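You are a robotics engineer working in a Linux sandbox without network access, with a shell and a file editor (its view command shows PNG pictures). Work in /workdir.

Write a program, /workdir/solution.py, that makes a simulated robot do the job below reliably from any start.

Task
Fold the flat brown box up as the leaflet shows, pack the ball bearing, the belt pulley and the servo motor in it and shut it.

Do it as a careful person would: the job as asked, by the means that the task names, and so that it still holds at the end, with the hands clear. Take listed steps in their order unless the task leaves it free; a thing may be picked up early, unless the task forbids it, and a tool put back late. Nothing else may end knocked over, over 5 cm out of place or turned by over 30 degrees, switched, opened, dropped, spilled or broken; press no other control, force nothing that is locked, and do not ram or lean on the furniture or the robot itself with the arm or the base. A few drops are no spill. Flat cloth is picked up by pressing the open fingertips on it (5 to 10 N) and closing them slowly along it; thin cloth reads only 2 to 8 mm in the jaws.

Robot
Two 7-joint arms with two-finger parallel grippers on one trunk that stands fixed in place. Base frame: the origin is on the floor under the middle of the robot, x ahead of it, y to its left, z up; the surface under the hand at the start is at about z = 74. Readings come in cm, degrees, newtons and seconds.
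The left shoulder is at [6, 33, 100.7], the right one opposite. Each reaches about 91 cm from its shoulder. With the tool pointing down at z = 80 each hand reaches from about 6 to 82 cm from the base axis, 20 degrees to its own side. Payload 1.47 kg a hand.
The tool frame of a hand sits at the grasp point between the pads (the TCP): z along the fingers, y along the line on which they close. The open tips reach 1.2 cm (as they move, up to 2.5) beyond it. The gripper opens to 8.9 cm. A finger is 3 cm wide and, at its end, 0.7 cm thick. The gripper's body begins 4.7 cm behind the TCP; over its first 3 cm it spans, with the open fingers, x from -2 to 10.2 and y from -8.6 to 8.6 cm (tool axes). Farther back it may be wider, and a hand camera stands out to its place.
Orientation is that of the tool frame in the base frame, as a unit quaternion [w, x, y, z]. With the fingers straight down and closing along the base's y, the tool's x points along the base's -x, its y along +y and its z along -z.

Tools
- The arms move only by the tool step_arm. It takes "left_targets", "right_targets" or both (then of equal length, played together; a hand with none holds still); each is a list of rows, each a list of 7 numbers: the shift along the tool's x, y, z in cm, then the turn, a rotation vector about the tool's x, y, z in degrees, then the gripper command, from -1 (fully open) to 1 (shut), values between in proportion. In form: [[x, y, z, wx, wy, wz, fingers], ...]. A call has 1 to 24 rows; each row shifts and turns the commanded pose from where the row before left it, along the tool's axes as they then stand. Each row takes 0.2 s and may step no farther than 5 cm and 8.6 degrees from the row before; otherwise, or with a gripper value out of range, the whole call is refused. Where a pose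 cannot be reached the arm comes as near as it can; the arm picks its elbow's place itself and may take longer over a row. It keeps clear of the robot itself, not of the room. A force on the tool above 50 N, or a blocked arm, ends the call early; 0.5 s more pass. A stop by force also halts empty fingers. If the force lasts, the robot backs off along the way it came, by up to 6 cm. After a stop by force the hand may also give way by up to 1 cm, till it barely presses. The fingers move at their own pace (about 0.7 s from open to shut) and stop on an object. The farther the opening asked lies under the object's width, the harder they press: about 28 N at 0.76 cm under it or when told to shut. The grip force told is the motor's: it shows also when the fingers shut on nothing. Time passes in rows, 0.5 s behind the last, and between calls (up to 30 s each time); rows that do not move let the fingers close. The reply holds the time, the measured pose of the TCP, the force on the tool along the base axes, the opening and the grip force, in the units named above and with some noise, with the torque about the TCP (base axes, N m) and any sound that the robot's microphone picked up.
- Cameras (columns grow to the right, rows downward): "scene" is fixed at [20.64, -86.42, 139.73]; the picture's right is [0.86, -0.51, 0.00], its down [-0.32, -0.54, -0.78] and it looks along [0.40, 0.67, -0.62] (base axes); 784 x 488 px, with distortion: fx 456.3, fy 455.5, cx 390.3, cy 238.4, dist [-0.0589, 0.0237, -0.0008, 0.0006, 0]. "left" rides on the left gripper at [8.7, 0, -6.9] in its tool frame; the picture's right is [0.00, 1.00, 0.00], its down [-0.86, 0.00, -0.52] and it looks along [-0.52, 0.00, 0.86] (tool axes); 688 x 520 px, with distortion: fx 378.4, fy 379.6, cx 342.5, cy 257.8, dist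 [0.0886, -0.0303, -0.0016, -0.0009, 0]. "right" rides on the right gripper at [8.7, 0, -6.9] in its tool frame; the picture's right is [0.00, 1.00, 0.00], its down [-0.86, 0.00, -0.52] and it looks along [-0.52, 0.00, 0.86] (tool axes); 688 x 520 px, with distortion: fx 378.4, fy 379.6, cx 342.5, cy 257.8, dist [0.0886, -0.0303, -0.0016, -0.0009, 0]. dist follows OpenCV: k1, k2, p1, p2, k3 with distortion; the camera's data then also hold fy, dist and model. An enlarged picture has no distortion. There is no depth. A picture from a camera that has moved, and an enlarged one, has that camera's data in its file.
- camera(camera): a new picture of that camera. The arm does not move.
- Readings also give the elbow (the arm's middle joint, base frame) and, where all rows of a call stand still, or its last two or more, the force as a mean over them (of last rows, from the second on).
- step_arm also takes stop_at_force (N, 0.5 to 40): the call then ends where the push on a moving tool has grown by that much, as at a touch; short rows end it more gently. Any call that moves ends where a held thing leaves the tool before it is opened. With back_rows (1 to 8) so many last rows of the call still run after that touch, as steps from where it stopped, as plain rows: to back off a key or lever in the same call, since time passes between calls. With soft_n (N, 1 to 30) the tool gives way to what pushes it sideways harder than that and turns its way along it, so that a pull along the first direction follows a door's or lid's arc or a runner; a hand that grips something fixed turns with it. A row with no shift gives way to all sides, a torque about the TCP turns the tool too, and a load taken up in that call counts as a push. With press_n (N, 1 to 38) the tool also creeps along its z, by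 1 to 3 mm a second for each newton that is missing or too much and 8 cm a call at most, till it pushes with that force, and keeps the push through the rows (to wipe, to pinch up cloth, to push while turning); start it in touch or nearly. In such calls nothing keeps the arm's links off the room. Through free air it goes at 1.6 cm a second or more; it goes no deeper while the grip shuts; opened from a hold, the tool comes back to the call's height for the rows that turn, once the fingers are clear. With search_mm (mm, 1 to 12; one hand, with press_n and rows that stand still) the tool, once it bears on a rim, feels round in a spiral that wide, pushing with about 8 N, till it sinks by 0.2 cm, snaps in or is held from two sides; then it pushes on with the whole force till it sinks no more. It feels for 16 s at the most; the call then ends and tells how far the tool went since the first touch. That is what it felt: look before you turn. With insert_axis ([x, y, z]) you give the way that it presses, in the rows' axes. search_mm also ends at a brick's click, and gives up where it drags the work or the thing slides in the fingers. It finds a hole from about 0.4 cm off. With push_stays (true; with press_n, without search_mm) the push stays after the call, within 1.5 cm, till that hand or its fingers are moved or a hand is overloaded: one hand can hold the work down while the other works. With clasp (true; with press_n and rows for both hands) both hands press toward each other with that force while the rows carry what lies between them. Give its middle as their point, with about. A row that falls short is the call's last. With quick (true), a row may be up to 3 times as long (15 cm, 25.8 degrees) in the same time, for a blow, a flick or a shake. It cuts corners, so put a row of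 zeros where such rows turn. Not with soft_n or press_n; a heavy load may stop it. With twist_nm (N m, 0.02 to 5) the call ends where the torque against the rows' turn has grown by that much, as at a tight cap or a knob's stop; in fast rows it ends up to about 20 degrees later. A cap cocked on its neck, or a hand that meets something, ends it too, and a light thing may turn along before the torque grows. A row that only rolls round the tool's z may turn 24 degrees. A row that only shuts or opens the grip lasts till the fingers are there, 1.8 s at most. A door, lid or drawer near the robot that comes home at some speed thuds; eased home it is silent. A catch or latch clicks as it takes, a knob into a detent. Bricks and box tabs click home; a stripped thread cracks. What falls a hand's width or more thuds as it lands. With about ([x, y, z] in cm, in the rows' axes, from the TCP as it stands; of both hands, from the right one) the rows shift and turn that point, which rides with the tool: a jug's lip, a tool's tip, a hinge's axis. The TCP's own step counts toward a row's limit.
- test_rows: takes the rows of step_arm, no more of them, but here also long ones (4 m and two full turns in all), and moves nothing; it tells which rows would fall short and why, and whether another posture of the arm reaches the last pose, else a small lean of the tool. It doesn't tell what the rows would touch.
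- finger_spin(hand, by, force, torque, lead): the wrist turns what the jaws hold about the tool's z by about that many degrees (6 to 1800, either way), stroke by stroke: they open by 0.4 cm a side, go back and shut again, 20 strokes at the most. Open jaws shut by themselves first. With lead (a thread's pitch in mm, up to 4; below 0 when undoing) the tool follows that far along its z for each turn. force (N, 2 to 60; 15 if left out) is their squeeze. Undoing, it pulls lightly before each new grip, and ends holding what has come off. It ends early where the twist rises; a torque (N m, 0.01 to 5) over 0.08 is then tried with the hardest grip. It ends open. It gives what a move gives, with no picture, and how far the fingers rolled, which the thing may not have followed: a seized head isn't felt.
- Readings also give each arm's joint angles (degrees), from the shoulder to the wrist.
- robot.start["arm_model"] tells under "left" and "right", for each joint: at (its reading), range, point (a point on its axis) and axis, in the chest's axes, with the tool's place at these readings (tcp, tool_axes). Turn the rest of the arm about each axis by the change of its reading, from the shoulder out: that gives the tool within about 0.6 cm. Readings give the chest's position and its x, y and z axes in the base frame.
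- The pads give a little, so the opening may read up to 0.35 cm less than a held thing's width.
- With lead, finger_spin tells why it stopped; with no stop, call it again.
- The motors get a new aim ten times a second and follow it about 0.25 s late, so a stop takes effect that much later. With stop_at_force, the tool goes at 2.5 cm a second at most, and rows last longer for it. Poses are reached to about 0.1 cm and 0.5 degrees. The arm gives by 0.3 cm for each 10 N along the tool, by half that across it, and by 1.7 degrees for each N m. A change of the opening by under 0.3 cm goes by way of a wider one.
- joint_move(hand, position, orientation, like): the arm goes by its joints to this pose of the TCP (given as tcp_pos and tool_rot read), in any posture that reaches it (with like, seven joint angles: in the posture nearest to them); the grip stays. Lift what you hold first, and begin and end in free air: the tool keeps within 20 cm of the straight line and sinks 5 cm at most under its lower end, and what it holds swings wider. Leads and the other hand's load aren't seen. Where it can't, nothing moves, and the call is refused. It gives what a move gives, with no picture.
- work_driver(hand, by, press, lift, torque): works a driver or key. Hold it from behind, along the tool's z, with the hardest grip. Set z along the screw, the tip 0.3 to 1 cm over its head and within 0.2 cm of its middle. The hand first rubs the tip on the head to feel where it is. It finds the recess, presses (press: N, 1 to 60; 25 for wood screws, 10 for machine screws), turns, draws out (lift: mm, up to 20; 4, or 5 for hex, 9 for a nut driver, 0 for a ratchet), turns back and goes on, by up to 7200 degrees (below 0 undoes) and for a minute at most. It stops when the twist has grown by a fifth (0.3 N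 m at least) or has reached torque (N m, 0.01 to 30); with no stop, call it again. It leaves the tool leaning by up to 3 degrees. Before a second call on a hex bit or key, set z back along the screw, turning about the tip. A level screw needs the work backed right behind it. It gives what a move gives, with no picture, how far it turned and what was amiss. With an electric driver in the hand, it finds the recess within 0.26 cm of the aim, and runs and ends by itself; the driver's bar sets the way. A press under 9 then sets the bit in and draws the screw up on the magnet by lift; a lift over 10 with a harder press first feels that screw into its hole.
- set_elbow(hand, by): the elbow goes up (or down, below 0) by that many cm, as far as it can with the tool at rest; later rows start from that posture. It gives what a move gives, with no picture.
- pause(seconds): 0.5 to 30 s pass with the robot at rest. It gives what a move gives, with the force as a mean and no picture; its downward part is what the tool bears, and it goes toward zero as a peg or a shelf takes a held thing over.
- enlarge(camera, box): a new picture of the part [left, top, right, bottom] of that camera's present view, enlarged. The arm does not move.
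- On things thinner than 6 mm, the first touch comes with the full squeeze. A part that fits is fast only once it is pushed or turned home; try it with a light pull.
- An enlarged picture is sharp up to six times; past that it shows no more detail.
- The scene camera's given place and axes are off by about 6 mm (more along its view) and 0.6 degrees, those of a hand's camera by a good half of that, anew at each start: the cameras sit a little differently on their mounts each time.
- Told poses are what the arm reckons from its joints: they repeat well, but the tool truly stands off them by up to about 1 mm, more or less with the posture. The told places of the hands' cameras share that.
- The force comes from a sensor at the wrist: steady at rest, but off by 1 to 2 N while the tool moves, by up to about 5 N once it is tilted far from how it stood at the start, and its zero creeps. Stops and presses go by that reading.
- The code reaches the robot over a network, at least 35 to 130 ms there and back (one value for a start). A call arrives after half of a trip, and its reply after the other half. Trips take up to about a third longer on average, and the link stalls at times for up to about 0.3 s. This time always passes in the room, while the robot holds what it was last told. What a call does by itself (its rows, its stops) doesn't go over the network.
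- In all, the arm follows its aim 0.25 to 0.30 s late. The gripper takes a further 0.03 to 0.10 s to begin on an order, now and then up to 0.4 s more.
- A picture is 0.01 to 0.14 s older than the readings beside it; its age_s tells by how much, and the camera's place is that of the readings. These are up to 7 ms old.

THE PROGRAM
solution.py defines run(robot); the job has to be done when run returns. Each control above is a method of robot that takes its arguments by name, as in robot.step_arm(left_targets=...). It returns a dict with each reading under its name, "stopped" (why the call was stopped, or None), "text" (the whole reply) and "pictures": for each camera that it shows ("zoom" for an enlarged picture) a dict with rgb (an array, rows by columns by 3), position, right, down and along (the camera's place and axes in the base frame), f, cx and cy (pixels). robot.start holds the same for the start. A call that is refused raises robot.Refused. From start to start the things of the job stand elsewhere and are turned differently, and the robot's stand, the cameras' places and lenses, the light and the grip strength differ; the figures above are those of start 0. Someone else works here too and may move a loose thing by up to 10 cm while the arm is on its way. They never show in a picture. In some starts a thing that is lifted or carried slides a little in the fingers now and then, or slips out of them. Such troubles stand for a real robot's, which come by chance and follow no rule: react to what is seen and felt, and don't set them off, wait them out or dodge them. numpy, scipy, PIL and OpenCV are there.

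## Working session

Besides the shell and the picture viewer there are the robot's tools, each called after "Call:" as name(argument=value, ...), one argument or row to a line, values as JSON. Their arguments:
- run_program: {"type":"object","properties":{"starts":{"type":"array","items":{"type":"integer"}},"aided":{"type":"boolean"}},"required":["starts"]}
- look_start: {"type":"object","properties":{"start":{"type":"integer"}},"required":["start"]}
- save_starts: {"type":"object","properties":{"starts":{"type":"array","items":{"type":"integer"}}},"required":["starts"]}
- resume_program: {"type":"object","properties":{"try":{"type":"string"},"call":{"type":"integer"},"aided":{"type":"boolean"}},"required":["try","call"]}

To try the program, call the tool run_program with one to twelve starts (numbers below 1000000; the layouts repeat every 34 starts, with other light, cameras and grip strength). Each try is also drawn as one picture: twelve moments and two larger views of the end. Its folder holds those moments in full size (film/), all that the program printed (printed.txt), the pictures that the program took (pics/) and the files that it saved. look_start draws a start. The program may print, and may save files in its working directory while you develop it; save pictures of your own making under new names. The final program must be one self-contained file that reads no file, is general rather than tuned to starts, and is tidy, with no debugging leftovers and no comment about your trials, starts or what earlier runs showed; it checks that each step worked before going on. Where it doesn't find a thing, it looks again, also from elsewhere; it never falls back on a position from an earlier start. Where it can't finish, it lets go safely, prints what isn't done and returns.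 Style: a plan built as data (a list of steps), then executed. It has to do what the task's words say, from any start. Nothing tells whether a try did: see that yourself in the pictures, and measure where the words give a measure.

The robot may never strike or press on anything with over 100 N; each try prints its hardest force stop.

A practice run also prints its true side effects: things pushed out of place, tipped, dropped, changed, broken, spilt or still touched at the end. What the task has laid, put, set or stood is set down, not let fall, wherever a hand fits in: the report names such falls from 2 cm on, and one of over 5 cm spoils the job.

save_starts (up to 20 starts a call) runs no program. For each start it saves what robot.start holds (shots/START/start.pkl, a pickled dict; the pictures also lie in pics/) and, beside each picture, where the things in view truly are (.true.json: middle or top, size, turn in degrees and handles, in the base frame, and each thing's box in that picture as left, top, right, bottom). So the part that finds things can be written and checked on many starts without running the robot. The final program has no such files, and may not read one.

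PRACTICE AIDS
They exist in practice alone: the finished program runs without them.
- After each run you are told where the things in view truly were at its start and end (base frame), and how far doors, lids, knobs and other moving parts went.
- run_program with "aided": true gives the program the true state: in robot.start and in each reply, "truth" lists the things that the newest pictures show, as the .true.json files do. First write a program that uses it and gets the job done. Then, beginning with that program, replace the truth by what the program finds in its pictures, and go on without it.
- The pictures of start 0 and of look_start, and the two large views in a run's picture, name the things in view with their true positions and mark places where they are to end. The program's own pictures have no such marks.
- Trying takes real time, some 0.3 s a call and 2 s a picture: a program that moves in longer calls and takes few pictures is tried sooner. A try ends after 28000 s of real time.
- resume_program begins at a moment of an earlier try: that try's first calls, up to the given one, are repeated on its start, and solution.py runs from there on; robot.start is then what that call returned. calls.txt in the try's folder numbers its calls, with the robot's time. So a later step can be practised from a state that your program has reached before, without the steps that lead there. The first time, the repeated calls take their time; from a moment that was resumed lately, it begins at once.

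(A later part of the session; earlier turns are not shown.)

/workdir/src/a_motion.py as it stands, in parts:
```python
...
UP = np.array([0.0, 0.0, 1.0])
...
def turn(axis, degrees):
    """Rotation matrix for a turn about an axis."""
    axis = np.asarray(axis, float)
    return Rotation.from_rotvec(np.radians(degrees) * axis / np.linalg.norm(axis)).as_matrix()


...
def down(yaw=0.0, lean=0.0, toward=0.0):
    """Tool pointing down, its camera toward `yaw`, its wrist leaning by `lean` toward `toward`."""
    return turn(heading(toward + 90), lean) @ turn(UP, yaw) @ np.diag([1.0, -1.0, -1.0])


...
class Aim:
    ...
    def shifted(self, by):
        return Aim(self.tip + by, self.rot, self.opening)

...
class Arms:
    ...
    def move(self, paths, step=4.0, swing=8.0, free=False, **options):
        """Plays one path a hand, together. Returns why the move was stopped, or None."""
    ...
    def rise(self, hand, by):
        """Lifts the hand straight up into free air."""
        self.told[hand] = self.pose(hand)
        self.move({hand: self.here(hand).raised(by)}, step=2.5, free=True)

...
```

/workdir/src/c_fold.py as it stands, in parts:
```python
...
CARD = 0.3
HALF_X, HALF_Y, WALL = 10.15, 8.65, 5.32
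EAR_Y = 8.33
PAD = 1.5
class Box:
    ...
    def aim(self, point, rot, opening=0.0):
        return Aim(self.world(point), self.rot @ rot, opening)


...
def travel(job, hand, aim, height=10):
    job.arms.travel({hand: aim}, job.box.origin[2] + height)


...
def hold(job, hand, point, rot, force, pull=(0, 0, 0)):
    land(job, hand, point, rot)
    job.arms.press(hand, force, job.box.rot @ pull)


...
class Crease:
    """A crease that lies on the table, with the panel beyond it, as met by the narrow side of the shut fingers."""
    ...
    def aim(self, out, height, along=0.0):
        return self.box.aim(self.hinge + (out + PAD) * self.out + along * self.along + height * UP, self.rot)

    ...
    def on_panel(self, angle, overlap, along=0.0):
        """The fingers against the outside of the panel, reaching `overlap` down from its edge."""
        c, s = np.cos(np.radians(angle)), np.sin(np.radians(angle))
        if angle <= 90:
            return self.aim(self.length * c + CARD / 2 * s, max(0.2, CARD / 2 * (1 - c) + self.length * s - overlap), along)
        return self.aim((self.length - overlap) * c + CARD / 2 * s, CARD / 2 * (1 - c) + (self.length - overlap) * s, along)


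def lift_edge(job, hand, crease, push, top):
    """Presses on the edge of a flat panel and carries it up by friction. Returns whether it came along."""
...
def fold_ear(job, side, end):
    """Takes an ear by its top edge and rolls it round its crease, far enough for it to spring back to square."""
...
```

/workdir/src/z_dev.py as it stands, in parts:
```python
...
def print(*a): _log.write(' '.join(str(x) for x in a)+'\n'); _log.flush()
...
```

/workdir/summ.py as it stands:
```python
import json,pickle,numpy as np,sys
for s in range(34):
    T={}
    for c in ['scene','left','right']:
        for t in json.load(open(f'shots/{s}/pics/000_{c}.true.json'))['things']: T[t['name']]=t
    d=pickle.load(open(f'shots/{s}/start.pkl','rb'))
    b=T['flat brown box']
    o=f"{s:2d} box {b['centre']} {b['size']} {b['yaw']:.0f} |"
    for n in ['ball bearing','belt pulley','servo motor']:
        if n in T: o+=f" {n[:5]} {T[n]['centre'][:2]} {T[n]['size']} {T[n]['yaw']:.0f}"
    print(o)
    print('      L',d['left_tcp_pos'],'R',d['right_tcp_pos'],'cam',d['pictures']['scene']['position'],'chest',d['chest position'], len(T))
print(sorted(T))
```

```bash
cd /workdir && ls && cat src/a_motion.py && cat mk.sh && cat lg
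```

```text
dev
geo.py
lg
mk.sh
pics
runs
shots
solution.py
src
start0
summ.py
v
import numpy as np
from scipy.spatial.transform import Rotation

HANDS = ("left", "right")
SHOULDERS = {"left": np.array([6.0, 33.0, 100.7]), "right": np.array([6.0, -33.0, 100.7])}
JAW_SPAN = 8.9
GIVE = 0.038  # cm that a hand strays outward for each newton it presses down
UP = np.array([0.0, 0.0, 1.0])


class Failed(Exception):
    """A step could not be done."""


def turn(axis, degrees):
    """Rotation matrix for a turn about an axis."""
    axis = np.asarray(axis, float)
    return Rotation.from_rotvec(np.radians(degrees) * axis / np.linalg.norm(axis)).as_matrix()


def heading(degrees):
    """Level unit vector."""
    return np.array([np.cos(np.radians(degrees)), np.sin(np.radians(degrees)), 0.0])


def down(yaw=0.0, lean=0.0, toward=0.0):
    """Tool pointing down, its camera toward `yaw`, its wrist leaning by `lean` toward `toward`."""
    return turn(heading(toward + 90), lean) @ turn(UP, yaw) @ np.diag([1.0, -1.0, -1.0])


def finger_length(opening):
    """How far the fingertips stand out beyond the TCP."""
    return np.sqrt(5.5 ** 2 - (opening / 2 - 0.85) ** 2) - 3.0


def outward(hand, aim):
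    """Level direction from a hand's shoulder to an aim."""
    way = (aim.tcp - SHOULDERS[hand]) * [1, 1, 0]
    return way / np.linalg.norm(way)


def bearing_of(vector):
    return np.degrees(np.arctan2(vector[1], vector[0]))


def wrist_turn(hand, aim):
    """The tool's yaw, counted so that the wrist never has to turn the camera through the direction of its shoulder."""
    azimuth = bearing_of(outward(hand, aim))
    return azimuth + (bearing_of(aim.rot[:, 0]) - azimuth + 180) % 360 - 180


class Aim:
    """A pose of a hand, given by the point between its fingertips, and the opening of its jaws."""

    def __init__(self, tip, rot, opening=0.0):
        self.tip, self.rot, self.opening = np.asarray(tip, float), rot, opening
        self.tcp = self.tip - finger_length(opening) * rot[:, 2]

    def shifted(self, by):
        return Aim(self.tip + by, self.rot, self.opening)

    def raised(self, by):
        return self.shifted(by * UP)

    def opened(self, opening):
        return Aim(self.tip, self.rot, opening)


class Arms:
    """Moves the hands along paths of aims and keeps track of what they were last told."""

    def __init__(self, robot):
        self.robot, self.reply = robot, robot.start
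        self.told, self.opening = {}, {}
        for hand in HANDS:
            self.told[hand] = self.pose(hand)
            self.opening[hand] = self.width(hand) if self.width(hand) > 0.4 else 0.0

    def pose(self, hand):
        w, x, y, z = self.reply[hand + "_tool_rot"]
        return np.array(self.reply[hand + "_tcp_pos"], float), Rotation.from_quat([x, y, z, w]).as_matrix()

    def width(self, hand):
        return self.reply[hand + "_width"]

    def force(self, hand):
        return np.array(self.reply.get(hand + "_mean force", self.reply[hand + "_wrist_force"]), float)

    def here(self, hand):
        """Where the hand is, as an aim."""
        tcp, rot = self.pose(hand)
        return Aim(tcp + finger_length(self.opening[hand]) * rot[:, 2], rot, self.opening[hand])

    def call(self, control, **arguments):
        self.reply = getattr(self.robot, control)(**arguments)
        trace(self, control, arguments)
        return self.reply

    def move(self, paths, step=4.0, swing=8.0, free=False, **options):
        """Plays one path a hand, together. Returns why the move was stopped, or None."""
        paths = {hand: path if isinstance(path, list) else [path] for hand, path in paths.items()}
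        rows = {hand: [] for hand in paths}
        poses = {hand: [self.told[hand]] for hand in paths}
        for index in range(max(map(len, paths.values()))):
            aims = {hand: path[min(index, len(path) - 1)] for hand, path in paths.items()}
            shifts = {hand: aim.tcp - poses[hand][-1][0] for hand, aim in aims.items()}
            turns = {hand: Rotation.from_matrix(poses[hand][-1][1].T @ aim.rot) for hand, aim in aims.items()}
            count = int(np.ceil(max(max(np.linalg.norm(shifts[hand]) / step,
                                        np.degrees(turns[hand].magnitude()) / swing, 0.5) for hand in aims) - 1e-6))
            for hand, aim in aims.items():
                part = Rotation.from_rotvec(turns[hand].as_rotvec() / count)
                for _ in range(count):
                    tcp, rot = poses[hand][-1]
                    row = [*(rot.T @ shifts[hand] / count), *part.as_rotvec(degrees=True), 1 - 2 * aim.opening / JAW_SPAN]
                    rows[hand].append([float(value) for value in row])
                    poses[hand].append((tcp + shifts[hand] / count, rot @ part.as_matrix()))
        total = len(next(iter(rows.values())))
        for first in range(0, total, 24):
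            last = min(first + 24, total)
            reply = self.call("step_arm", **{hand + "_targets": rows[hand][first:last] for hand in rows}, **options)
            short = "out of reach" in reply["text"]
            for hand in rows:
                self.opening[hand] = (1 - rows[hand][last - 1][6]) * JAW_SPAN / 2
                lost = reply["stopped"] or short or "press_n" in options or (free and last == total)
                self.told[hand] = self.pose(hand) if lost else poses[hand][last]
            if reply["stopped"]:
                return reply["stopped"]
        return None

    def swing_to(self, hand, aim, like):
        """Goes through free air by the joints, into the posture nearest to `like`."""
        x, y, z, w = Rotation.from_matrix(aim.rot).as_quat()
        self.call("joint_move", hand=hand, position=[float(value) for value in aim.tcp],
                  orientation=[float(w), float(x), float(y), float(z)], like=[float(value) for value in like])
        self.told[hand] = self.pose(hand)

    def touch(self, hand, aim, force=3.0, step=0.15):
        """Creeps toward the aim. Returns where the hand met something, or None."""
        stopped = self.move({hand: aim}, step=step, stop_at_force=force)
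        return self.here(hand) if stopped else None

    def press(self, hand, force, pull=(0, 0, 0)):
        """From a touch, presses straight down until the hand is next moved, tugging sideways by `pull`."""
        aim = self.here(hand)
        aim = aim.shifted(np.asarray(pull, float) - GIVE * force * outward(hand, aim))
        self.move({hand: [aim] * 4}, step=0.25, press_n=force, push_stays=True,
                  insert_axis=[float(value) for value in aim.rot.T @ -UP])

    def rise(self, hand, by):
        """Lifts the hand straight up into free air."""
        self.told[hand] = self.pose(hand)
        self.move({hand: self.here(hand).raised(by)}, step=2.5, free=True)

    def route(self, hand, aim, height):
        """A path to the aim by way of a safe height, the wrist turning the way that its joint allows."""
        start = self.here(hand)
        twist = wrist_turn(hand, aim) - wrist_turn(hand, start)
        tilt = Rotation.from_matrix(turn(UP, -twist) @ aim.rot @ start.rot.T).as_rotvec()
        first, last = (end.raised(max(0.0, height - end.tip[2])) for end in (start, aim))
        count = int(max(abs(twist) / 40, 1)) + 1
        return [Aim(first.tip + share * (last.tip - first.tip),
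                    turn(UP, share * twist) @ Rotation.from_rotvec(share * tilt).as_matrix() @ start.rot, aim.opening)
                for share in np.linspace(0, 1, count + 1)] + [aim]

    def travel(self, aims, height):
        """Takes the hands through free air to their aims."""
        self.told.update({hand: self.pose(hand) for hand in aims})
        stopped = self.move({hand: self.route(hand, aim, height) for hand, aim in aims.items()}, free=True)
        if stopped or any(np.linalg.norm(self.here(hand).tip - aim.tip) > 1.0 for hand, aim in aims.items()):
            raise Failed("a hand didn't get where it should")
#!/bin/bash
cd /workdir; cat src/[a-y]_*.py src/z_dev.py > solution.py; if [ -n "$2" ]; then cat $2 >> solution.py; fi
echo "def run(robot): dev(robot,[$1])" >> solution.py; python -c "import ast;ast.parse(open('solution.py').read())"
#!/bin/bash
d=$(ls -d /workdir/runs/*/ | tail -${1:-1} | head -1); echo $d; cat $(find $d -name log.txt) | grep -v 'STOP.*as much'
```

```bash
cd /workdir && cat src/c_fold.py && cat src/z_dev.py
```

```text
# The blank, in its own frame: x across it, y from the middle of the floor toward the front wall.
CARD = 0.3
HALF_X, HALF_Y, WALL = 10.15, 8.65, 5.32
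EAR_Y = 8.33
PAD = 1.5


class Box:
    """Where the box stands."""

    def __init__(self, x, y, yaw, table):
        self.origin, self.yaw = np.array([x, y, table], float), yaw
        self.rot = turn(UP, yaw)

    def world(self, points):
        return self.origin + np.asarray(points, float) @ self.rot.T

    def local(self, points):
        return (np.asarray(points, float) - self.origin) @ self.rot

    def aim(self, point, rot, opening=0.0):
        return Aim(self.world(point), self.rot @ rot, opening)


def posture(hand, aim):
    """Joint angles with the elbow up, as a pattern for reaching the aim."""
    side = 1 if hand == "left" else -1
    azimuth = np.degrees(np.arctan2(aim.tcp[1] - 33 * side, aim.tcp[0] - 6))
    yaw = np.degrees(np.arctan2(aim.rot[1, 0], aim.rot[0, 0]))
    return [-side * azimuth, 10, 0, 110, 0, 60, side * ((yaw - azimuth + 180) % 360 - 180)]


def swing(job, hand, aim):
    job.arms.swing_to(hand, aim, posture(hand, aim))


def travel(job, hand, aim, height=10):
    job.arms.travel({hand: aim}, job.box.origin[2] + height)


def park(job, hands=HANDS):
    for hand in hands:
        swing(job, hand, Aim([42, 22 if hand == "left" else -42, job.box.origin[2] + 24], down()))


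def land(job, hand, point, rot):
    """Sets the shut fingers down on the card."""
    arms, aim = job.arms, job.box.aim([*point, CARD], rot)
    travel(job, hand, aim.raised(1.0))
    touched = arms.touch(hand, aim.raised(-0.9))
    if touched is None:
        raise Failed("the card isn't under the fingers")
    return touched


def hold(job, hand, point, rot, force, pull=(0, 0, 0)):
    land(job, hand, point, rot)
    job.arms.press(hand, force, job.box.rot @ pull)


def carry_blank(job, hand="right"):
    arms, box, goal = job.arms, job.box, job.goal
    lean = turn([0, 1, 0], -5)

    def at(box, opening=0.0, height=WALL - 2.0):
        return box.aim([-HALF_X, 0, CARD / 2] + lean @ [0, -3, height], lean @ down(-90), opening)

    travel(job, hand, at(box, 5))
    arms.move({hand: [at(box)] * 4})
    path = []
    count = int(max(np.linalg.norm(goal.origin - box.origin), abs(goal.yaw - box.yaw) / 2)) + 2
    for share in np.linspace(0, 1, count):
        x, y, z = box.origin + share * (goal.origin - box.origin)
        path.append(at(Box(x, y, box.yaw + share * (goal.yaw - box.yaw), z)))
    arms.move({hand: path})
    arms.move({hand: [at(goal, 4)] * 3 + [at(goal, 4, 12)]}, step=2.5, free=True)
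    job.box = goal


class Crease:
    """A crease that lies on the table, with the panel beyond it, as met by the narrow side of the shut fingers."""

    def __init__(self, box, hinge, outward, length, yaw):
        self.box, self.hinge, self.out, self.length = box, np.array([*hinge, 0.0]), heading(outward), length
        self.along, self.rot = heading(outward + 90), down(yaw)

    def aim(self, out, height, along=0.0):
        return self.box.aim(self.hinge + (out + PAD) * self.out + along * self.along + height * UP, self.rot)

    def out_of(self, aim):
        return (self.box.local(aim.tip) - self.hinge) @ self.out - PAD

    def on_panel(self, angle, overlap, along=0.0):
        """The fingers against the outside of the panel, reaching `overlap` down from its edge."""
        c, s = np.cos(np.radians(angle)), np.sin(np.radians(angle))
        if angle <= 90:
            return self.aim(self.length * c + CARD / 2 * s, max(0.2, CARD / 2 * (1 - c) + self.length * s - overlap), along)
        return self.aim((self.length - overlap) * c + CARD / 2 * s, CARD / 2 * (1 - c) + (self.length - overlap) * s, along)


def lift_edge(job, hand, crease, push, top):
    """Presses on the edge of a flat panel and carries it up by friction. Returns whether it came along."""
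    arms = job.arms
    outside = crease.length + 0.8
    travel(job, hand, crease.aim(outside, 0.6), 0)
    touched = arms.touch(hand, crease.aim(outside, -0.4))
    table = touched.tip[2] - job.box.origin[2] if touched else -0.2
    arms.move({hand: [crease.aim(outside, table + 0.3), crease.aim(outside, table + 0.1)]})
    touched = arms.touch(hand, crease.aim(crease.length - 0.8, table + 0.1), force=4, step=0.1)
    if touched is None:
        raise Failed("the edge of the card isn't there")
    crease.hinge += (crease.out_of(touched) - crease.length) * crease.out
    edge = crease.length
    out = job.box.rot @ crease.out
    sunk = table - 0.1 - 0.02 * push * out @ outward(hand, touched)
    bite = push / 25
    arms.move({hand: [crease.aim(edge, sunk)] + [crease.aim(edge - bite, sunk)] * 3})
    bite += np.clip((push - arms.force(hand) @ out) / 15, 0, 0.8)
    arms.move({hand: [crease.aim(edge - bite, sunk)] * 3})
    path = []
    for angle in np.linspace(0, top, 11)[1:]:
        radius = edge - bite
        path.append(crease.aim(radius * np.cos(np.radians(angle)), sunk + radius * np.sin(np.radians(angle))))
    arms.move({hand: path + path[-1:] * 2})
    came = arms.force(hand) @ job.box.rot @ crease.out > 2.5
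    high = arms.here(hand).tip[2] - job.box.origin[2]
    arms.move({hand: [crease.aim(outside + 0.3, high), crease.aim(outside + 0.3, 0.3)]}, step=1.0, free=True)
    return came


def fold_side(job, side):
    arms, box = job.arms, job.box
    yaw = 0 if side > 0 else 180
    crease = Crease(box, [side * HALF_X, 0], yaw, WALL, yaw)
    rot = down(20, 20, 110)
    travel(job, "right", crease.aim(WALL + 0.8, 3))
    hold(job, "left", [-1.5 if side > 0 else 1.0, 2.5], rot, 24, 0.65 * crease.out)
    if not lift_edge(job, "right", crease, 17, 45):
        raise Failed("the side didn't come up")
    angles = np.linspace(10, 153, 22)
    path = [crease.on_panel(a, np.interp(a, [10, 60], [0.7, 1.2]), -side * np.interp(a, [60, 120], [0, 5]))
            .shifted(-np.interp(a, [35, 75], [0.7, 0]) * box.rot @ crease.out) for a in angles]
    path = path[:1] + path
    arms.move({"right": path + path[-1:]})
    back = [crease.on_panel(a, 1.2, -side * 5) for a in (140, 125, 110, 95, 80, 65)]
    arms.move({"right": back + [back[-1].raised(7)]}, free=True)
    arms.rise("left", 10)
    travel(job, "left", box.aim([-5, 22, 14], down(0)))


def fold_ear(job, side, end):
    """Takes an ear by its top edge and rolls it round its crease, far enough for it to spring back to square."""
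    arms, box = job.arms, job.box
    hand = "left" if end > 0 else "right"
    lean = turn([0, 1, 0], 5 * side)
    foot = np.array([side * HALF_X, end * EAR_Y, CARD / 2])

    def at(angle, opening=0.0, height=WALL - 1.7):
        roll = lean @ turn(UP, side * end * angle)
        return box.aim(foot + roll @ [0, end * 4.2, height], roll @ down(-90 * side * end), opening)

    travel(job, hand, at(0, 5))
    arms.move({hand: [at(0)] * 4})
    arms.move({hand: [at(angle) for angle in np.linspace(0, 160, 22)] + [at(160)] * 2})
    arms.move({hand: [at(angle) for angle in np.linspace(160, 88, 11)] + [at(88, 2)] * 3 + [at(88, 2, 12)]}, step=2.5, free=True)


def fold_ears(job, end):
    holder, point, rot = ("right", [0, -12], down(0, 25, -90)) if end > 0 else ("left", [0, 12], down(0, 25, 90))
    travel(job, "left" if end > 0 else "right", job.box.aim([0, end * 14, 12], down(0)))
    hold(job, holder, point, rot, 10)
    for side in (1, -1):
        fold_ear(job, side, end)
    travel(job, "left" if end > 0 else "right", job.box.aim([0, end * 16, 12], down(0)))
    job.arms.rise(holder, 10)

np.set_printoptions(precision=2,suppress=True,linewidth=200)
_log=open('log.txt','w'); T={}; JOB=None; N=[0]; VERB=[2]
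def print(*a): _log.write(' '.join(str(x) for x in a)+'\n'); _log.flush()
def note(r):
    t=r.get('truth')
    if t:
        if isinstance(t,dict): t=t.get('things',[])
        for x in t: T[x['name'].replace('flat brown box ','')]=x
SH={'left side':'Sf','right side':'Sn','left front ear':'Eff','right front ear':'Efn','left back ear':'Ebf','right back ear':'Ebn','front wall':'FW','wall top':'WT','inner wall':'IW','back wall':'BW','lid':'LID','left lid wing':'Wf','right lid wing':'Wn','lid flap':'FL'}
_prev={}
def angles(all=False):
    o=[]
    for k,s in SH.items():
        if k in T and 'now' in T[k]:
            v=round(T[k]['now'])
            if (all and v) or abs(v-_prev.get(k,0))>=1: o.append(f'{s}={v}')
            _prev[k]=v
    return ' '.join(o)
def f1(v): return '['+' '.join(f'{x:.1f}' for x in v)+']'
def f2(v): return '['+' '.join(f'{x:.2f}' for x in v)+']'
def trace(arms,control,a):
    r=arms.reply; note(r); N[0]+=1
    if not VERB[0] and not ('out of reach' in r['text']): return
    box=JOB.box; s=f"{N[0]:3d} {'jm' if control=='joint_move' else 'press' if 'press_n' in a else 'touch' if 'stop_at_force' in a else 'mv' if control=='step_arm' else control}"
    for h in HANDS:
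        if h+'_targets' in a or a.get('hand')==h or (VERB[0]>1 and np.linalg.norm(arms.force(h))>3 and np.linalg.norm(arms.force(h)-_prev.get(h,0))>2.5):
            tcp,rot=arms.pose(h); w=arms.width(h)
            s+=f" {h[0].upper()}{f2(box.local(tcp+finger_length(w)*rot[:,2]))}"
            F=arms.force(h)@box.rot; _prev[h]=arms.force(h)
            if np.linalg.norm(F)>1.6: s+=f"F{f1(F)}"
            if w>0.05: s+=f" w{w:.2f}"
    if 'flat brown box' in T:
        b=T['flat brown box']; d=box.local(b['centre']); dy=(b['yaw']-box.yaw)%360-180
        k=f"{f1(d)}{dy:.0f}/{b['tilt']}"
        if k!=_prev.get('box'): s+=' box'+k
        _prev['box']=k
    s+=' '+angles()
    if r['stopped'] and 'as much' not in r['stopped']: s+=' STOP '+r['stopped'][:250]
    for l in r['text'].split('\n'):
        if 'reach' in l or 'sound' in l.lower() or 'click' in l.lower() or 'heard' in l.lower(): s+=' !'+l[:160]
    print(s)
def true_box():
    b=T['flat brown box']; return Box(b['centre'][0],b['centre'][1],(b['yaw']%360)-180,74.0)
def relocate(job): job.box=true_box()
class Job: pass
def dev(robot,steps):
    global JOB
    note(robot.start); job=JOB=Job(); job.arms=Arms(robot); job.box=true_box(); print(angles(True))
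    job.goal=Box(np.clip(job.box.origin[0]-4,48,56),-16,0,74.0)
    for f,*a in steps:
        print('==',f.__name__,*a,'t=',job.arms.reply['time'])
        try: f(job,*a)
        except (Failed,robot.Refused) as e: print('FAILED',e); break
    print('END',angles(True))
```

```bash
cd /workdir && ls v runs dev | head -120 && python summ.py | head -50
```

```text
dev:
e1.py
e2.py
e3.py
e4.py
e5.py
kin.py
lib.py
o2.py
outline.py
top.py
x.py

runs:
003_start3
004_start3
005_start4
006_start4
007_start4
008_start4
009_start2
010_start4
011_start4
012_start4
013_start4
014_start4
015_start33
016_start4
017_start27
018_start27
019_start2
020_start2
021_start4
022_start4
023_start4
024_start4
025_start4
026_start4

v:
a.png
ims.pkl
m0.png
m1.png
 0 box [58.8, -23.9, 74.1] [20.3, 17.3, 0.3] 151 | ball  [48.9, 8.5] [4.7, 4.7, 1.8] 164 belt  [73.1, -1.6] [4.4, 4.4, 1.9] -105 servo [74.2, 17.6] [5.4, 4.2, 1.9] 165
      L [44.29, 13.4, 102.53] R [43.51, -25.6, 101.71] cam [ 20.64 -86.42 139.73] chest [0.01, -0.0, 100.7] 16
 1 box [55.8, -27.1, 74.1] [20.3, 17.3, 0.3] -176 | ball  [46.9, 18.7] [4.7, 4.7, 1.8] -112 belt  [60.0, 9.9] [4.4, 4.4, 1.9] 75 servo [77.6, 13.3] [5.4, 4.2, 1.9] -85
      L [44.09, 14.02, 106.16] R [55.91, -31.35, 102.74] cam [  4.33  42.64 195.48] chest [0.01, -0.0, 100.69] 16
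 2 box [52.3, -8.1, 74.1] [20.3, 17.3, 0.3] 173 | ball  [73.5, 21.7] [4.7, 4.7, 1.8] -151 belt  [72.2, 6.5] [4.4, 4.4, 1.9] 48 servo [64.5, 23.9] [5.4, 4.2, 1.9] 36
      L [54.76, 32.06, 97.87] R [42.58, -18.2, 104.83] cam [ 44.39 -74.08 144.37] chest [-0.01, 0.01, 100.68] 16
 3 box [48.8, 6.3, 74.1] [20.3, 17.3, 0.3] 140 | ball  [71.7, 21.0] [4.7, 4.7, 1.8] -12 belt  [46.1, 30.3] [4.4, 4.4, 1.9] -75 servo [38.4, 26.1] [5.4, 4.2, 1.9] -154
      L [37.62, 26.97, 108.28] R [38.48, -7.22, 106.94] cam [ 11.53  71.69 134.17] chest [0.02, -0.02, 100.72] 16
 4 box [57.1, -11.5, 74.1] [20.3, 17.3, 0.3] 176 | ball  [64.2, 15.6] [4.7, 4.7, 1.8] -74 belt  [65.1, 25.3] [4.4, 4.4, 1.9] 76 servo [56.3, 15.7] [5.4, 4.2, 1.9] 77
      L [41.24, 21.14, 108.2] R [50.34, -18.81, 97.81] cam [ 40.62 -80.64 138.92] chest [0.0, 0.0, 100.69] 16
 5 box [49.1, -13.9, 74.1] [20.3, 17.3, 0.3] -153 | ball  [47.6, 14.1] [4.7, 4.7, 1.8] 41 belt  [46.4, 21.8] [4.4, 4.4, 1.9] -112 servo [70.3, 11.8] [5.4, 4.2, 1.9] 120
      L [41.1, 21.2, 108.15] R [51.5, -16.57, 97.37] cam [ 36.73  50.11 157.13] chest [-0.01, -0.0, 100.68] 16
 6 box [62.6, -17.9, 74.1] [20.3, 17.3, 0.3] 159 | ball  [53.2, 5.1] [4.7, 4.7, 1.8] -88 belt  [60.4, 23.0] [4.4, 4.4, 1.9] 95 servo [62.7, 12.1] [5.4, 4.2, 1.9] 19
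      L [47.11, 22.85, 99.21] R [43.71, -24.13, 106.04] cam [ 34.2  -79.08 145.5 ] chest [-0.01, 0.01, 100.7] 16
 7 box [58.9, -12.3, 74.1] [20.3, 17.3, 0.3] 164 | ball  [52.4, 17.7] [4.7, 4.7, 1.8] -87 belt  [60.1, 30.5] [4.4, 4.4, 1.9] -112 servo [71.1, 21.1] [5.4, 4.2, 1.9] -98
      L [56.56, 31.42, 100.47] R [44.24, -13.61, 102.7] cam [ 43.84 -77.28 146.33] chest [0.0, -0.01, 100.7] 16
 8 box [55.5, -14.2, 74.1] [20.3, 17.3, 0.3] 163 | ball  [65.0, 14.2] [4.7, 4.7, 1.8] 16 belt  [48.0, 23.5] [4.4, 4.4, 1.9] 28 servo [39.5, 6.2] [5.4, 4.2, 1.9] 67
      L [42.09, 19.29, 103.77] R [49.96, -20.84, 98.62] cam [ 41.41 -71.98 154.07] chest [-0.0, -0.01, 100.69] 16
 9 box [61.6, -28.5, 74.1] [20.3, 17.3, 0.3] 169 | ball  [47.9, 4.5] [4.7, 4.7, 1.8] 59 belt  [74.6, -3.3] [4.4, 4.4, 1.9] 158 servo [45.0, -9.3] [5.4, 4.2, 1.9] 97
      L [45.78, 6.91, 99.03] R [48.2, -41.52, 104.08] cam [ 37.24 -94.54 148.34] chest [0.01, -0.0, 100.7] 16
10 box [48.0, -6.3, 74.1] [20.3, 17.3, 0.3] 165 | ball  [37.7, 19.7] [4.7, 4.7, 1.8] -92 belt  [55.7, 17.9] [4.4, 4.4, 1.9] -55 servo [64.8, 21.0] [5.4, 4.2, 1.9] 146
      L [46.63, 28.42, 102.95] R [44.57, -12.62, 105.37] cam [ 13.01 -73.98 142.42] chest [-0.01, 0.0, 100.7] 16
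11 box [61.7, -14.3, 74.1] [20.3, 17.3, 0.3] -168 | ball  [82.3, 14.5] [4.7, 4.7, 1.8] 50 belt  [44.3, 8.3] [4.4, 4.4, 1.9] 77 servo [50.7, 21.5] [5.4, 4.2, 1.9] 159
      L [43.34, 16.18, 99.37] R [43.21, -16.73, 106.07] cam [ 36.36 -89.67 137.13] chest [-0.01, 0.01, 100.7] 16
12 box [61.0, -13.4, 74.1] [20.3, 17.3, 0.3] -150 | ball  [52.6, 11.0] [4.7, 4.7, 1.8] 67 belt  [58.7, 18.4] [4.4, 4.4, 1.9] -75 servo [75.7, 24.2] [5.4, 4.2, 1.9] 61
      L [56.11, 32.31, 101.7] R [42.86, -17.52, 106.86] cam [  -8.27 -102.    153.45] chest [0.01, -0.01, 100.7] 15
13 box [55.6, -9.2, 74.1] [20.3, 17.3, 0.3] -161 | ball  [48.8, 21.5] [4.7, 4.7, 1.8] 22 belt  [64.5, 21.6] [4.4, 4.4, 1.9] 125 servo [55.8, 22.9] [5.4, 4.2, 1.9] 88
      L [48.65, 22.26, 100.64] R [44.43, -12.97, 102.65] cam [ 15.4  -75.19 192.2 ] chest [0.01, -0.01, 100.7] 16
14 box [61.7, -18.1, 74.1] [20.3, 17.3, 0.3] 176 | ball  [65.8, 26.4] [4.7, 4.7, 1.8] 0 belt  [61.1, 13.3] [4.4, 4.4, 1.9] -143 servo [70.9, 10.0] [5.4, 4.2, 1.9] -163
      L [42.77, 17.43, 104.91] R [43.3, -16.35, 106.61] cam [ 21.51  93.71 215.7 ] chest [-0.0, -0.0, 100.7] 14
15 box [55.0, -31.3, 74.1] [20.3, 17.3, 0.3] -165 | ball  [41.4, 2.2] [4.7, 4.7, 1.8] 178 belt  [56.1, 2.6] [4.4, 4.4, 1.9] -135 servo [50.6, -4.6] [5.4, 4.2, 1.9] 169
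      L [45.62, 8.07, 99.71] R [38.47, -36.42, 108.18] cam [  21.5  -104.93  138.06] chest [-0.0, 0.02, 100.71] 16
16 box [56.2, -25.4, 74.1] [20.3, 17.3, 0.3] -169 | ball  [64.5, 20.1] [4.7, 4.7, 1.8] -42 belt  [77.2, 25.0] [4.4, 4.4, 1.9] -141 servo [74.0, -4.9] [5.4, 4.2, 1.9] -159
      L [48.56, 10.23, 103.65] R [44.38, -22.09, 108.24] cam [  12.38 -118.49  156.87] chest [0.01, 0.0, 100.69] 16
17 box [56.3, -11.8, 74.1] [20.3, 17.3, 0.3] -174 | ball  [56.7, 18.3] [4.7, 4.7, 1.8] -42 belt  [76.6, -3.2] [4.4, 4.4, 1.9] 84 servo [72.4, 9.5] [5.4, 4.2, 1.9] 149
      L [36.71, 13.7, 107.96] R [40.58, -22.27, 106.12] cam [ 46.14 -85.47 135.12] chest [0.02, 0.01, 100.7] 16
18 box [52.5, -12.3, 74.1] [20.3, 17.3, 0.3] 175 | ball  [53.0, 31.9] [4.7, 4.7, 1.8] 129 belt  [67.0, 19.0] [4.4, 4.4, 1.9] 168 servo [44.2, 19.6] [5.4, 4.2, 1.9] 142
      L [39.77, 23.72, 104.89] R [37.88, -10.12, 107.81] cam [ 14.32 -68.43 147.62] chest [0.02, 0.01, 100.7] 16
19 box [55.6, -11.2, 74.1] [20.3, 17.3, 0.3] 170 | ball  [45.3, 16.9] [4.7, 4.7, 1.8] 165 belt  [69.3, 19.2] [4.4, 4.4, 1.9] 72 servo [38.4, 2.7] [5.4, 4.2, 1.9] 171
      L [42.77, 17.66, 102.87] R [36.32, -14.65, 108.04] cam [ 24.49 -79.57 144.13] chest [0.01, -0.01, 100.7] 15
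20 box [52.1, -4.9, 74.1] [20.3, 17.3, 0.3] -169 | ball  [45.6, 31.4] [4.7, 4.7, 1.8] -138 belt  [61.4, 25.9] [4.4, 4.4, 1.9] -3 servo [42.8, 21.8] [5.4, 4.2, 1.9] -125
      L [40.73, 34.62, 104.96] R [45.16, -10.45, 101.65] cam [  9.17  48.04 157.01] chest [-0.01, 0.01, 100.7] 16
21 box [65.5, -15.4, 74.1] [20.3, 17.3, 0.3] 162 | ball  [62.2, 8.6] [4.7, 4.7, 1.8] 17 belt  [69.8, 11.7] [4.4, 4.4, 1.9] 42 servo [53.3, 11.2] [5.4, 4.2, 1.9] 61
      L [42.9, 17.43, 101.57] R [42.3, -18.83, 105.37] cam [ 28.25 -86.35 134.34] chest [-0.01, -0.0, 100.71] 15
22 box [48.6, -11.9, 74.1] [20.3, 17.3, 0.3] 159 | ball  [46.5, 25.1] [4.7, 4.7, 1.8] -44 belt  [39.7, 16.9] [4.4, 4.4, 1.9] -12 servo [53.6, 14.0] [5.4, 4.2, 1.9] 106
      L [41.72, 20.01, 108.08] R [44.16, -13.94, 104.74] cam [ 47.16  53.51 162.09] chest [-0.0, 0.02, 100.7] 16
23 box [57.1, -11.9, 74.1] [20.3, 17.3, 0.3] 159 | ball  [77.7, 15.3] [4.7, 4.7, 1.8] 129 belt  [56.7, 20.3] [4.4, 4.4, 1.9] 63 servo [44.6, 14.4] [5.4, 4.2, 1.9] -46
      L [43.2, 16.65, 99.68] R [37.41, -11.54, 106.9] cam [ 19.41 -82.52 137.84] chest [-0.0, 0.0, 100.7] 14
24 box [59.2, -23.4, 74.1] [20.3, 17.3, 0.3] 172 | ball  [51.7, 17.1] [4.7, 4.7, 1.8] -154 belt  [44.7, 7.1] [4.4, 4.4, 1.9] 70 servo [59.7, 10.6] [5.4, 4.2, 1.9] 72
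      L [44.72, 11.94, 97.86] R [42.12, -19.13, 104.14] cam [ 34.9   70.91 180.  ] chest [0.01, 0.03, 100.69] 16Exception ignored on flushing sys.stdout:
BrokenPipeError: [Errno 32] Broken pipe
```

View /workdir/start0/pics/000_scene.png

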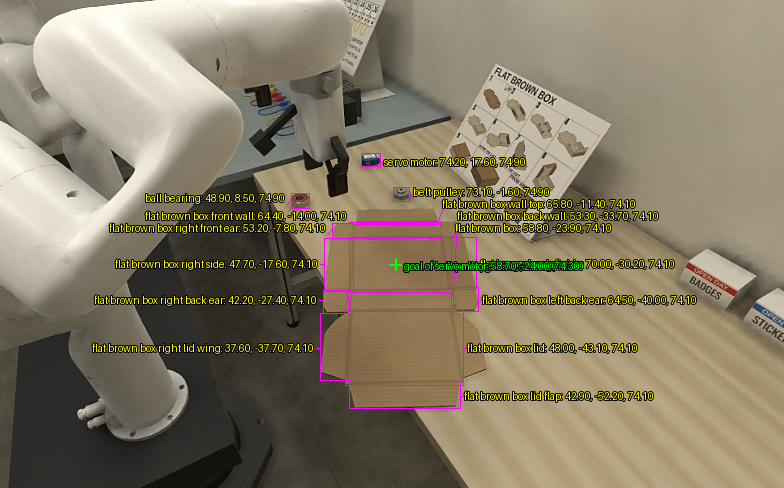

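```bash
cd /workdir && python - <<'E'
s=open('src/c_fold.py').read()
i=s.index('def fold_ear(job')
s=s[:i]+'''def fold_ear(job, hand, side, end):
    """Takes an ear by its top edge and rolls it round its crease, far enough for it to spring back to square."""
    arms, box = job.arms, job.box
    lean = turn([0, 1, 0], 5 * side)
    foot = np.array([side * HALF_X, end * EAR_Y, CARD / 2])

    def at(angle, opening=0.0, height=WALL - 1.7):
        roll = lean @ turn(UP, side * end * angle)
        return box.aim(foot + roll @ [0, end * 4.2, height], roll @ down(-90 * side * end), opening)

    travel(job, hand, at(0, 5))
    arms.move({hand: [at(0)] * 4})
    arms.move({hand: [at(angle) for angle in np.linspace(0, 152, 20)] + [at(152)] * 2})
    arms.move({hand: [at(angle) for angle in np.linspace(152, 82, 10)] + [at(82, 2)] * 3 + [at(82, 2, 12)]}, step=2.5, free=True)


def fold_ears(job):
    travel(job, "right", job.box.aim([5, -14, 12], down(0)))
    hold(job, "left", [-3, 12.5], down(20, 25, 110), 10)
    for side, end in ((1, 1), (1, -1), (-1, -1)):
        fold_ear(job, "right", side, end)
    hold(job, "right", [2, -5], down(0, 25, -90), 10)
    job.arms.rise("left", 10)
    fold_ear(job, "left", -1, 1)
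'''
open('src/c_fold.py','w').write(s)
E
cat runs/025_start4/calls.txt | tail -5; ./mk.sh "(fold_ears,)"
```

```text
45 115.5 s step_arm
46 116.9 s step_arm
47 121.7 s step_arm
48 122.5 s step_arm
49 123.9 s step_arm
```

Call:
resume_program(
  try="025_start4",
  call=40,
  aided=true,
)

```text
start 4: the program ran to its end; ended at 178 s after 24 calls; force stops 0; side effects: spares box is still touched; picture: runs/027_start4/film.png
truly, at the start (base frame, cm): flat brown box middle [57.1, -11.5, 74.1], turned 176.0 degrees; ball bearing middle [64.2, 15.6, 74.9], turned -74.0 degrees; flat brown box inside top [57.1, -11.7, 74.3], turned 176.0 degrees; belt pulley middle [65.1, 25.3, 74.9], turned 76.0 degrees; servo motor middle [56.3, 15.7, 74.9], turned 77.0 degrees; flat brown box back wall middle [56.2, -22.8, 74.1], turned to -0.0 degrees (shut 90.0, open 0.0); flat brown box right back ear middle [43.5, -21.7, 74.1], turned to 0.0 degrees (shut 90.0, open 0.0); flat brown box right side middle [44.3, -10.5, 74.1], turned to 0.0 degrees (shut 90.0, open 0.0); flat brown box lid middle [55.4, -33.6, 74.1], turned to 0.0 degrees (shut 90.0, open 0.0); flat brown box right lid wing middle [43.6, -33.0, 74.1], turned to 0.0 degrees (shut 90.0, open 0.0); flat brown box left back ear middle [69.0, -23.7, 74.1], turned to 0.0 degrees (shut 90.0, open 0.0); flat brown box front wall middle [57.9, -0.2, 74.1], turned to -0.0 degrees (shut 90.0, open 0.0); flat brown box right front ear middle [45.2, 0.7, 74.1], turned to -0.0 degrees (shut 90.0, open 0.0); flat brown box left side middle [69.9, -12.5, 74.1], turned to 0.0 degrees (shut 90.0, open 0.0); flat brown box wall top middle [58.2, 2.8, 74.1], turned to -0.0 degrees (shut 90.0, open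 0.0); flat brown box left lid wing middle [67.1, -34.8, 74.1], turned to 0.0 degrees (shut 90.0, open 0.0)
truly, at the end (base frame, cm): flat brown box middle [53.0, -16.0, 74.1], turned -180.0 degrees; ball bearing middle [64.2, 15.6, 74.9], turned -74.0 degrees; flat brown box inside top [53.0, -16.2, 74.3], turned -180.0 degrees; belt pulley middle [65.1, 25.3, 74.9], turned 76.0 degrees; flat brown box back wall middle [53.0, -27.3, 74.1], turned to 0.1 degrees (shut 90.0, open 0.0); flat brown box left back ear middle [61.3, -24.9, 77.6], turned to 79.4 degrees (shut 90.0, open 0.0); flat brown box right back ear middle [44.9, -24.9, 77.5], turned to 79.7 degrees (shut 90.0, open 0.0); flat brown box left side middle [64.0, -16.0, 76.7], turned to 71.7 degrees (shut 90.0, open 0.0); flat brown box right front ear middle [44.9, -7.2, 77.5], turned to 79.8 degrees (shut 90.0, open 0.0); flat brown box right side middle [42.1, -16.0, 76.7], turned to 73.4 degrees (shut 90.0, open 0.0); flat brown box lid middle [53.0, -38.1, 74.2], turned to -0.0 degrees (shut 90.0, open 0.0); flat brown box front wall middle [53.0, -4.7, 74.2], turned to -0.0 degrees (shut 90.0, open 0.0); flat brown box wall top middle [53.0, -1.7, 74.2], turned to 0.3 degrees (shut 90.0, open 0.0); flat brown box inner wall middle [53.0, 1.2, 74.2], turned to -0.0 degrees (shut 90.0, open 0.0); flat brown box left lid wing middle [64.8, -38.5, 74.2], turned to 0.0 degrees (shut 90.0, open 0.0); flat brown box right lid wing middle [41.3, -38.5, 74.2], turned to 0.0 degrees (shut 90.0, open 0.0)
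truly, parts that move: flat brown box back wall turns from 90 (shut) to 0 (open) degrees: -0 at the start, -0.5 to 0.1 on the way, 0.1 at the end; flat brown box right back ear turns from 90 (shut) to 0 (open) degrees: 0 at the start, -6.1 to 152 on the way, 79.7 at the end; flat brown box right side turns from 90 (shut) to 0 (open) degrees: 0 at the start, 0 to 84.8 on the way, 73.4 at the end; flat brown box lid turns from 90 (shut) to 0 (open) degrees: 0 at the start, -0.1 to 0.2 on the way, -0 at the end; flat brown box right lid wing turns from 90 (shut) to 0 (open) degrees: 0 at the start, 0 to 0 on the way, 0 at the end; flat brown box left back ear turns from 90 (shut) to 0 (open) degrees: 0 at the start, -0.7 to 151.6 on the way, 79.4 at the end; flat brown box front wall turns from 90 (shut) to 0 (open) degrees: -0 at the start, -0 to 0.2 on the way, -0 at the end; flat brown box right front ear turns from 90 (shut) to 0 (open) degrees: -0 at the start, -6 to 152.2 on the way, 79.8 at the end
```

```bash
cd /workdir && ./lg
```

```text
/workdir/runs/027_start4/
Sf=71 Sn=73 Eff=-1 Efn=-6 Ebf=-1
== fold_ears t= 102.3
  1 mv R[4.92 -13.93 12.14] box[0.0 0.0 0.1]0/0 Ebn=-6
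  2 mv L[-3.03 12.54 1.25] 
  3 touch L[-3.00 12.54 0.53] box[0.0 0.0 0.2]0/0 
  4 press L[-3.02 12.54 0.41]F[-0.2 -0.2 9.0] box[0.0 0.0 0.1]0/0 
  5 mv R[10.42 12.52 3.72] w4.96 box[0.0 0.0 0.2]0/0 
  6 mv R[10.53 12.50 3.77] w0.29 Sf=84 Eff=1
  7 mv R[8.52 4.63 3.99]F[0.1 -1.8 1.6] w0.29 Sf=85 Eff=152
  8 mv R[7.03 9.01 12.40] w1.99 box[0.1 0.0 0.2]0/0 Sf=72 Eff=80
  9 mv R[10.52 -12.51 3.77] w4.99 
 10 mv R[10.49 -12.58 3.73] w0.29 box[0.0 0.0 0.2]0/0 Sf=85 Ebf=0
 11 mv R[8.43 -4.64 3.83]F[-2.5 1.8 0.0] w0.29 box[0.0 -0.1 0.2]-1/0 Sf=84 Ebf=152
 12 mv R[7.04 -9.05 12.38] w1.99 box[0.1 -0.1 0.2]0/0 Sf=72 Ebf=79
 13 mv R[-10.46 -12.56 3.79] w4.99 
 14 mv R[-10.45 -12.53 3.74] w0.29 Sn=85 Ebn=0
 15 mv R[-8.45 -4.65 3.92] w0.29 box[0.1 -0.1 0.1]0/0 Ebn=152
 16 mv R[-7.08 -8.95 12.51] w1.99 box[0.0 -0.1 0.2]0/0 Sn=73 Ebn=80
 17 mv R[2.07 -5.05 1.26] 
 18 touch R[1.98 -5.08 0.50] box[0.0 -0.1 0.1]0/0 
 19 press R[1.98 -5.04 0.38]F[0.9 0.3 8.7] 
 20 mv L[-3.25 12.72 9.64] 
 21 mv L[-10.42 12.45 3.76] w4.99 
 22 mv L[-10.41 12.58 3.75]F[1.5 -0.7 0.1] w0.32 Sn=83 Efn=0
 23 mv L[-8.51 4.55 3.96]F[1.0 -2.1 0.0] w0.32 R[1.87 -5.00 0.37]F[-1.3 0.8 10.6] box[-0.1 0.0 0.1]0/0 Sn=84 Efn=152
 24 mv L[-7.05 9.04 12.50] w1.99 Sn=73 Efn=80
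END Sf=72 Sn=73 Eff=80 Efn=80 Ebf=79 Ebn=80
```

```bash
cd /workdir && cat > dev/x.py <<'E'
def front1(job):
    arms, box = job.arms, job.box
    arms.rise("right", 2)
    travel(job, "left", box.aim([0, 21, 10], down(90)))
    hold(job, "right", [0, -3], down(0, 28, -90), 20, [0, 0.3, 0])
    crease = Crease(box, [0, HALF_Y], 90, 11.05, 90)
    print('came', lift_edge(job, "left", crease, 8, 45))
    angles = np.linspace(10, 90, 17)
    path = [crease.on_panel(a, np.interp(a, [10, 60], [0.7, 1.0])).shifted(-np.interp(a, [35, 75], [0.5, 0]) * box.rot @ crease.out) for a in angles]
    for i in range(0,17,4): arms.move({"left": path[i:i+4]})
    top = np.array([0, HALF_Y + 0.15, 5.46])
    def over(a, r):
        a=np.radians(a)
        return box.aim(top + [0, r*np.cos(a)+PAD, r*np.sin(a)], down(90))
    for a in range(100,181,10):
        arms.move({"left": [over(a, np.interp(a,[90,180],[4.7,4.0]))]})
E
./mk.sh "(front1,)" dev/x.py; tail -3 runs/027_start4/calls.txt
```

```text
62 168.2 s step_arm
63 173.2 s step_arm
64 177.7 s step_arm
```

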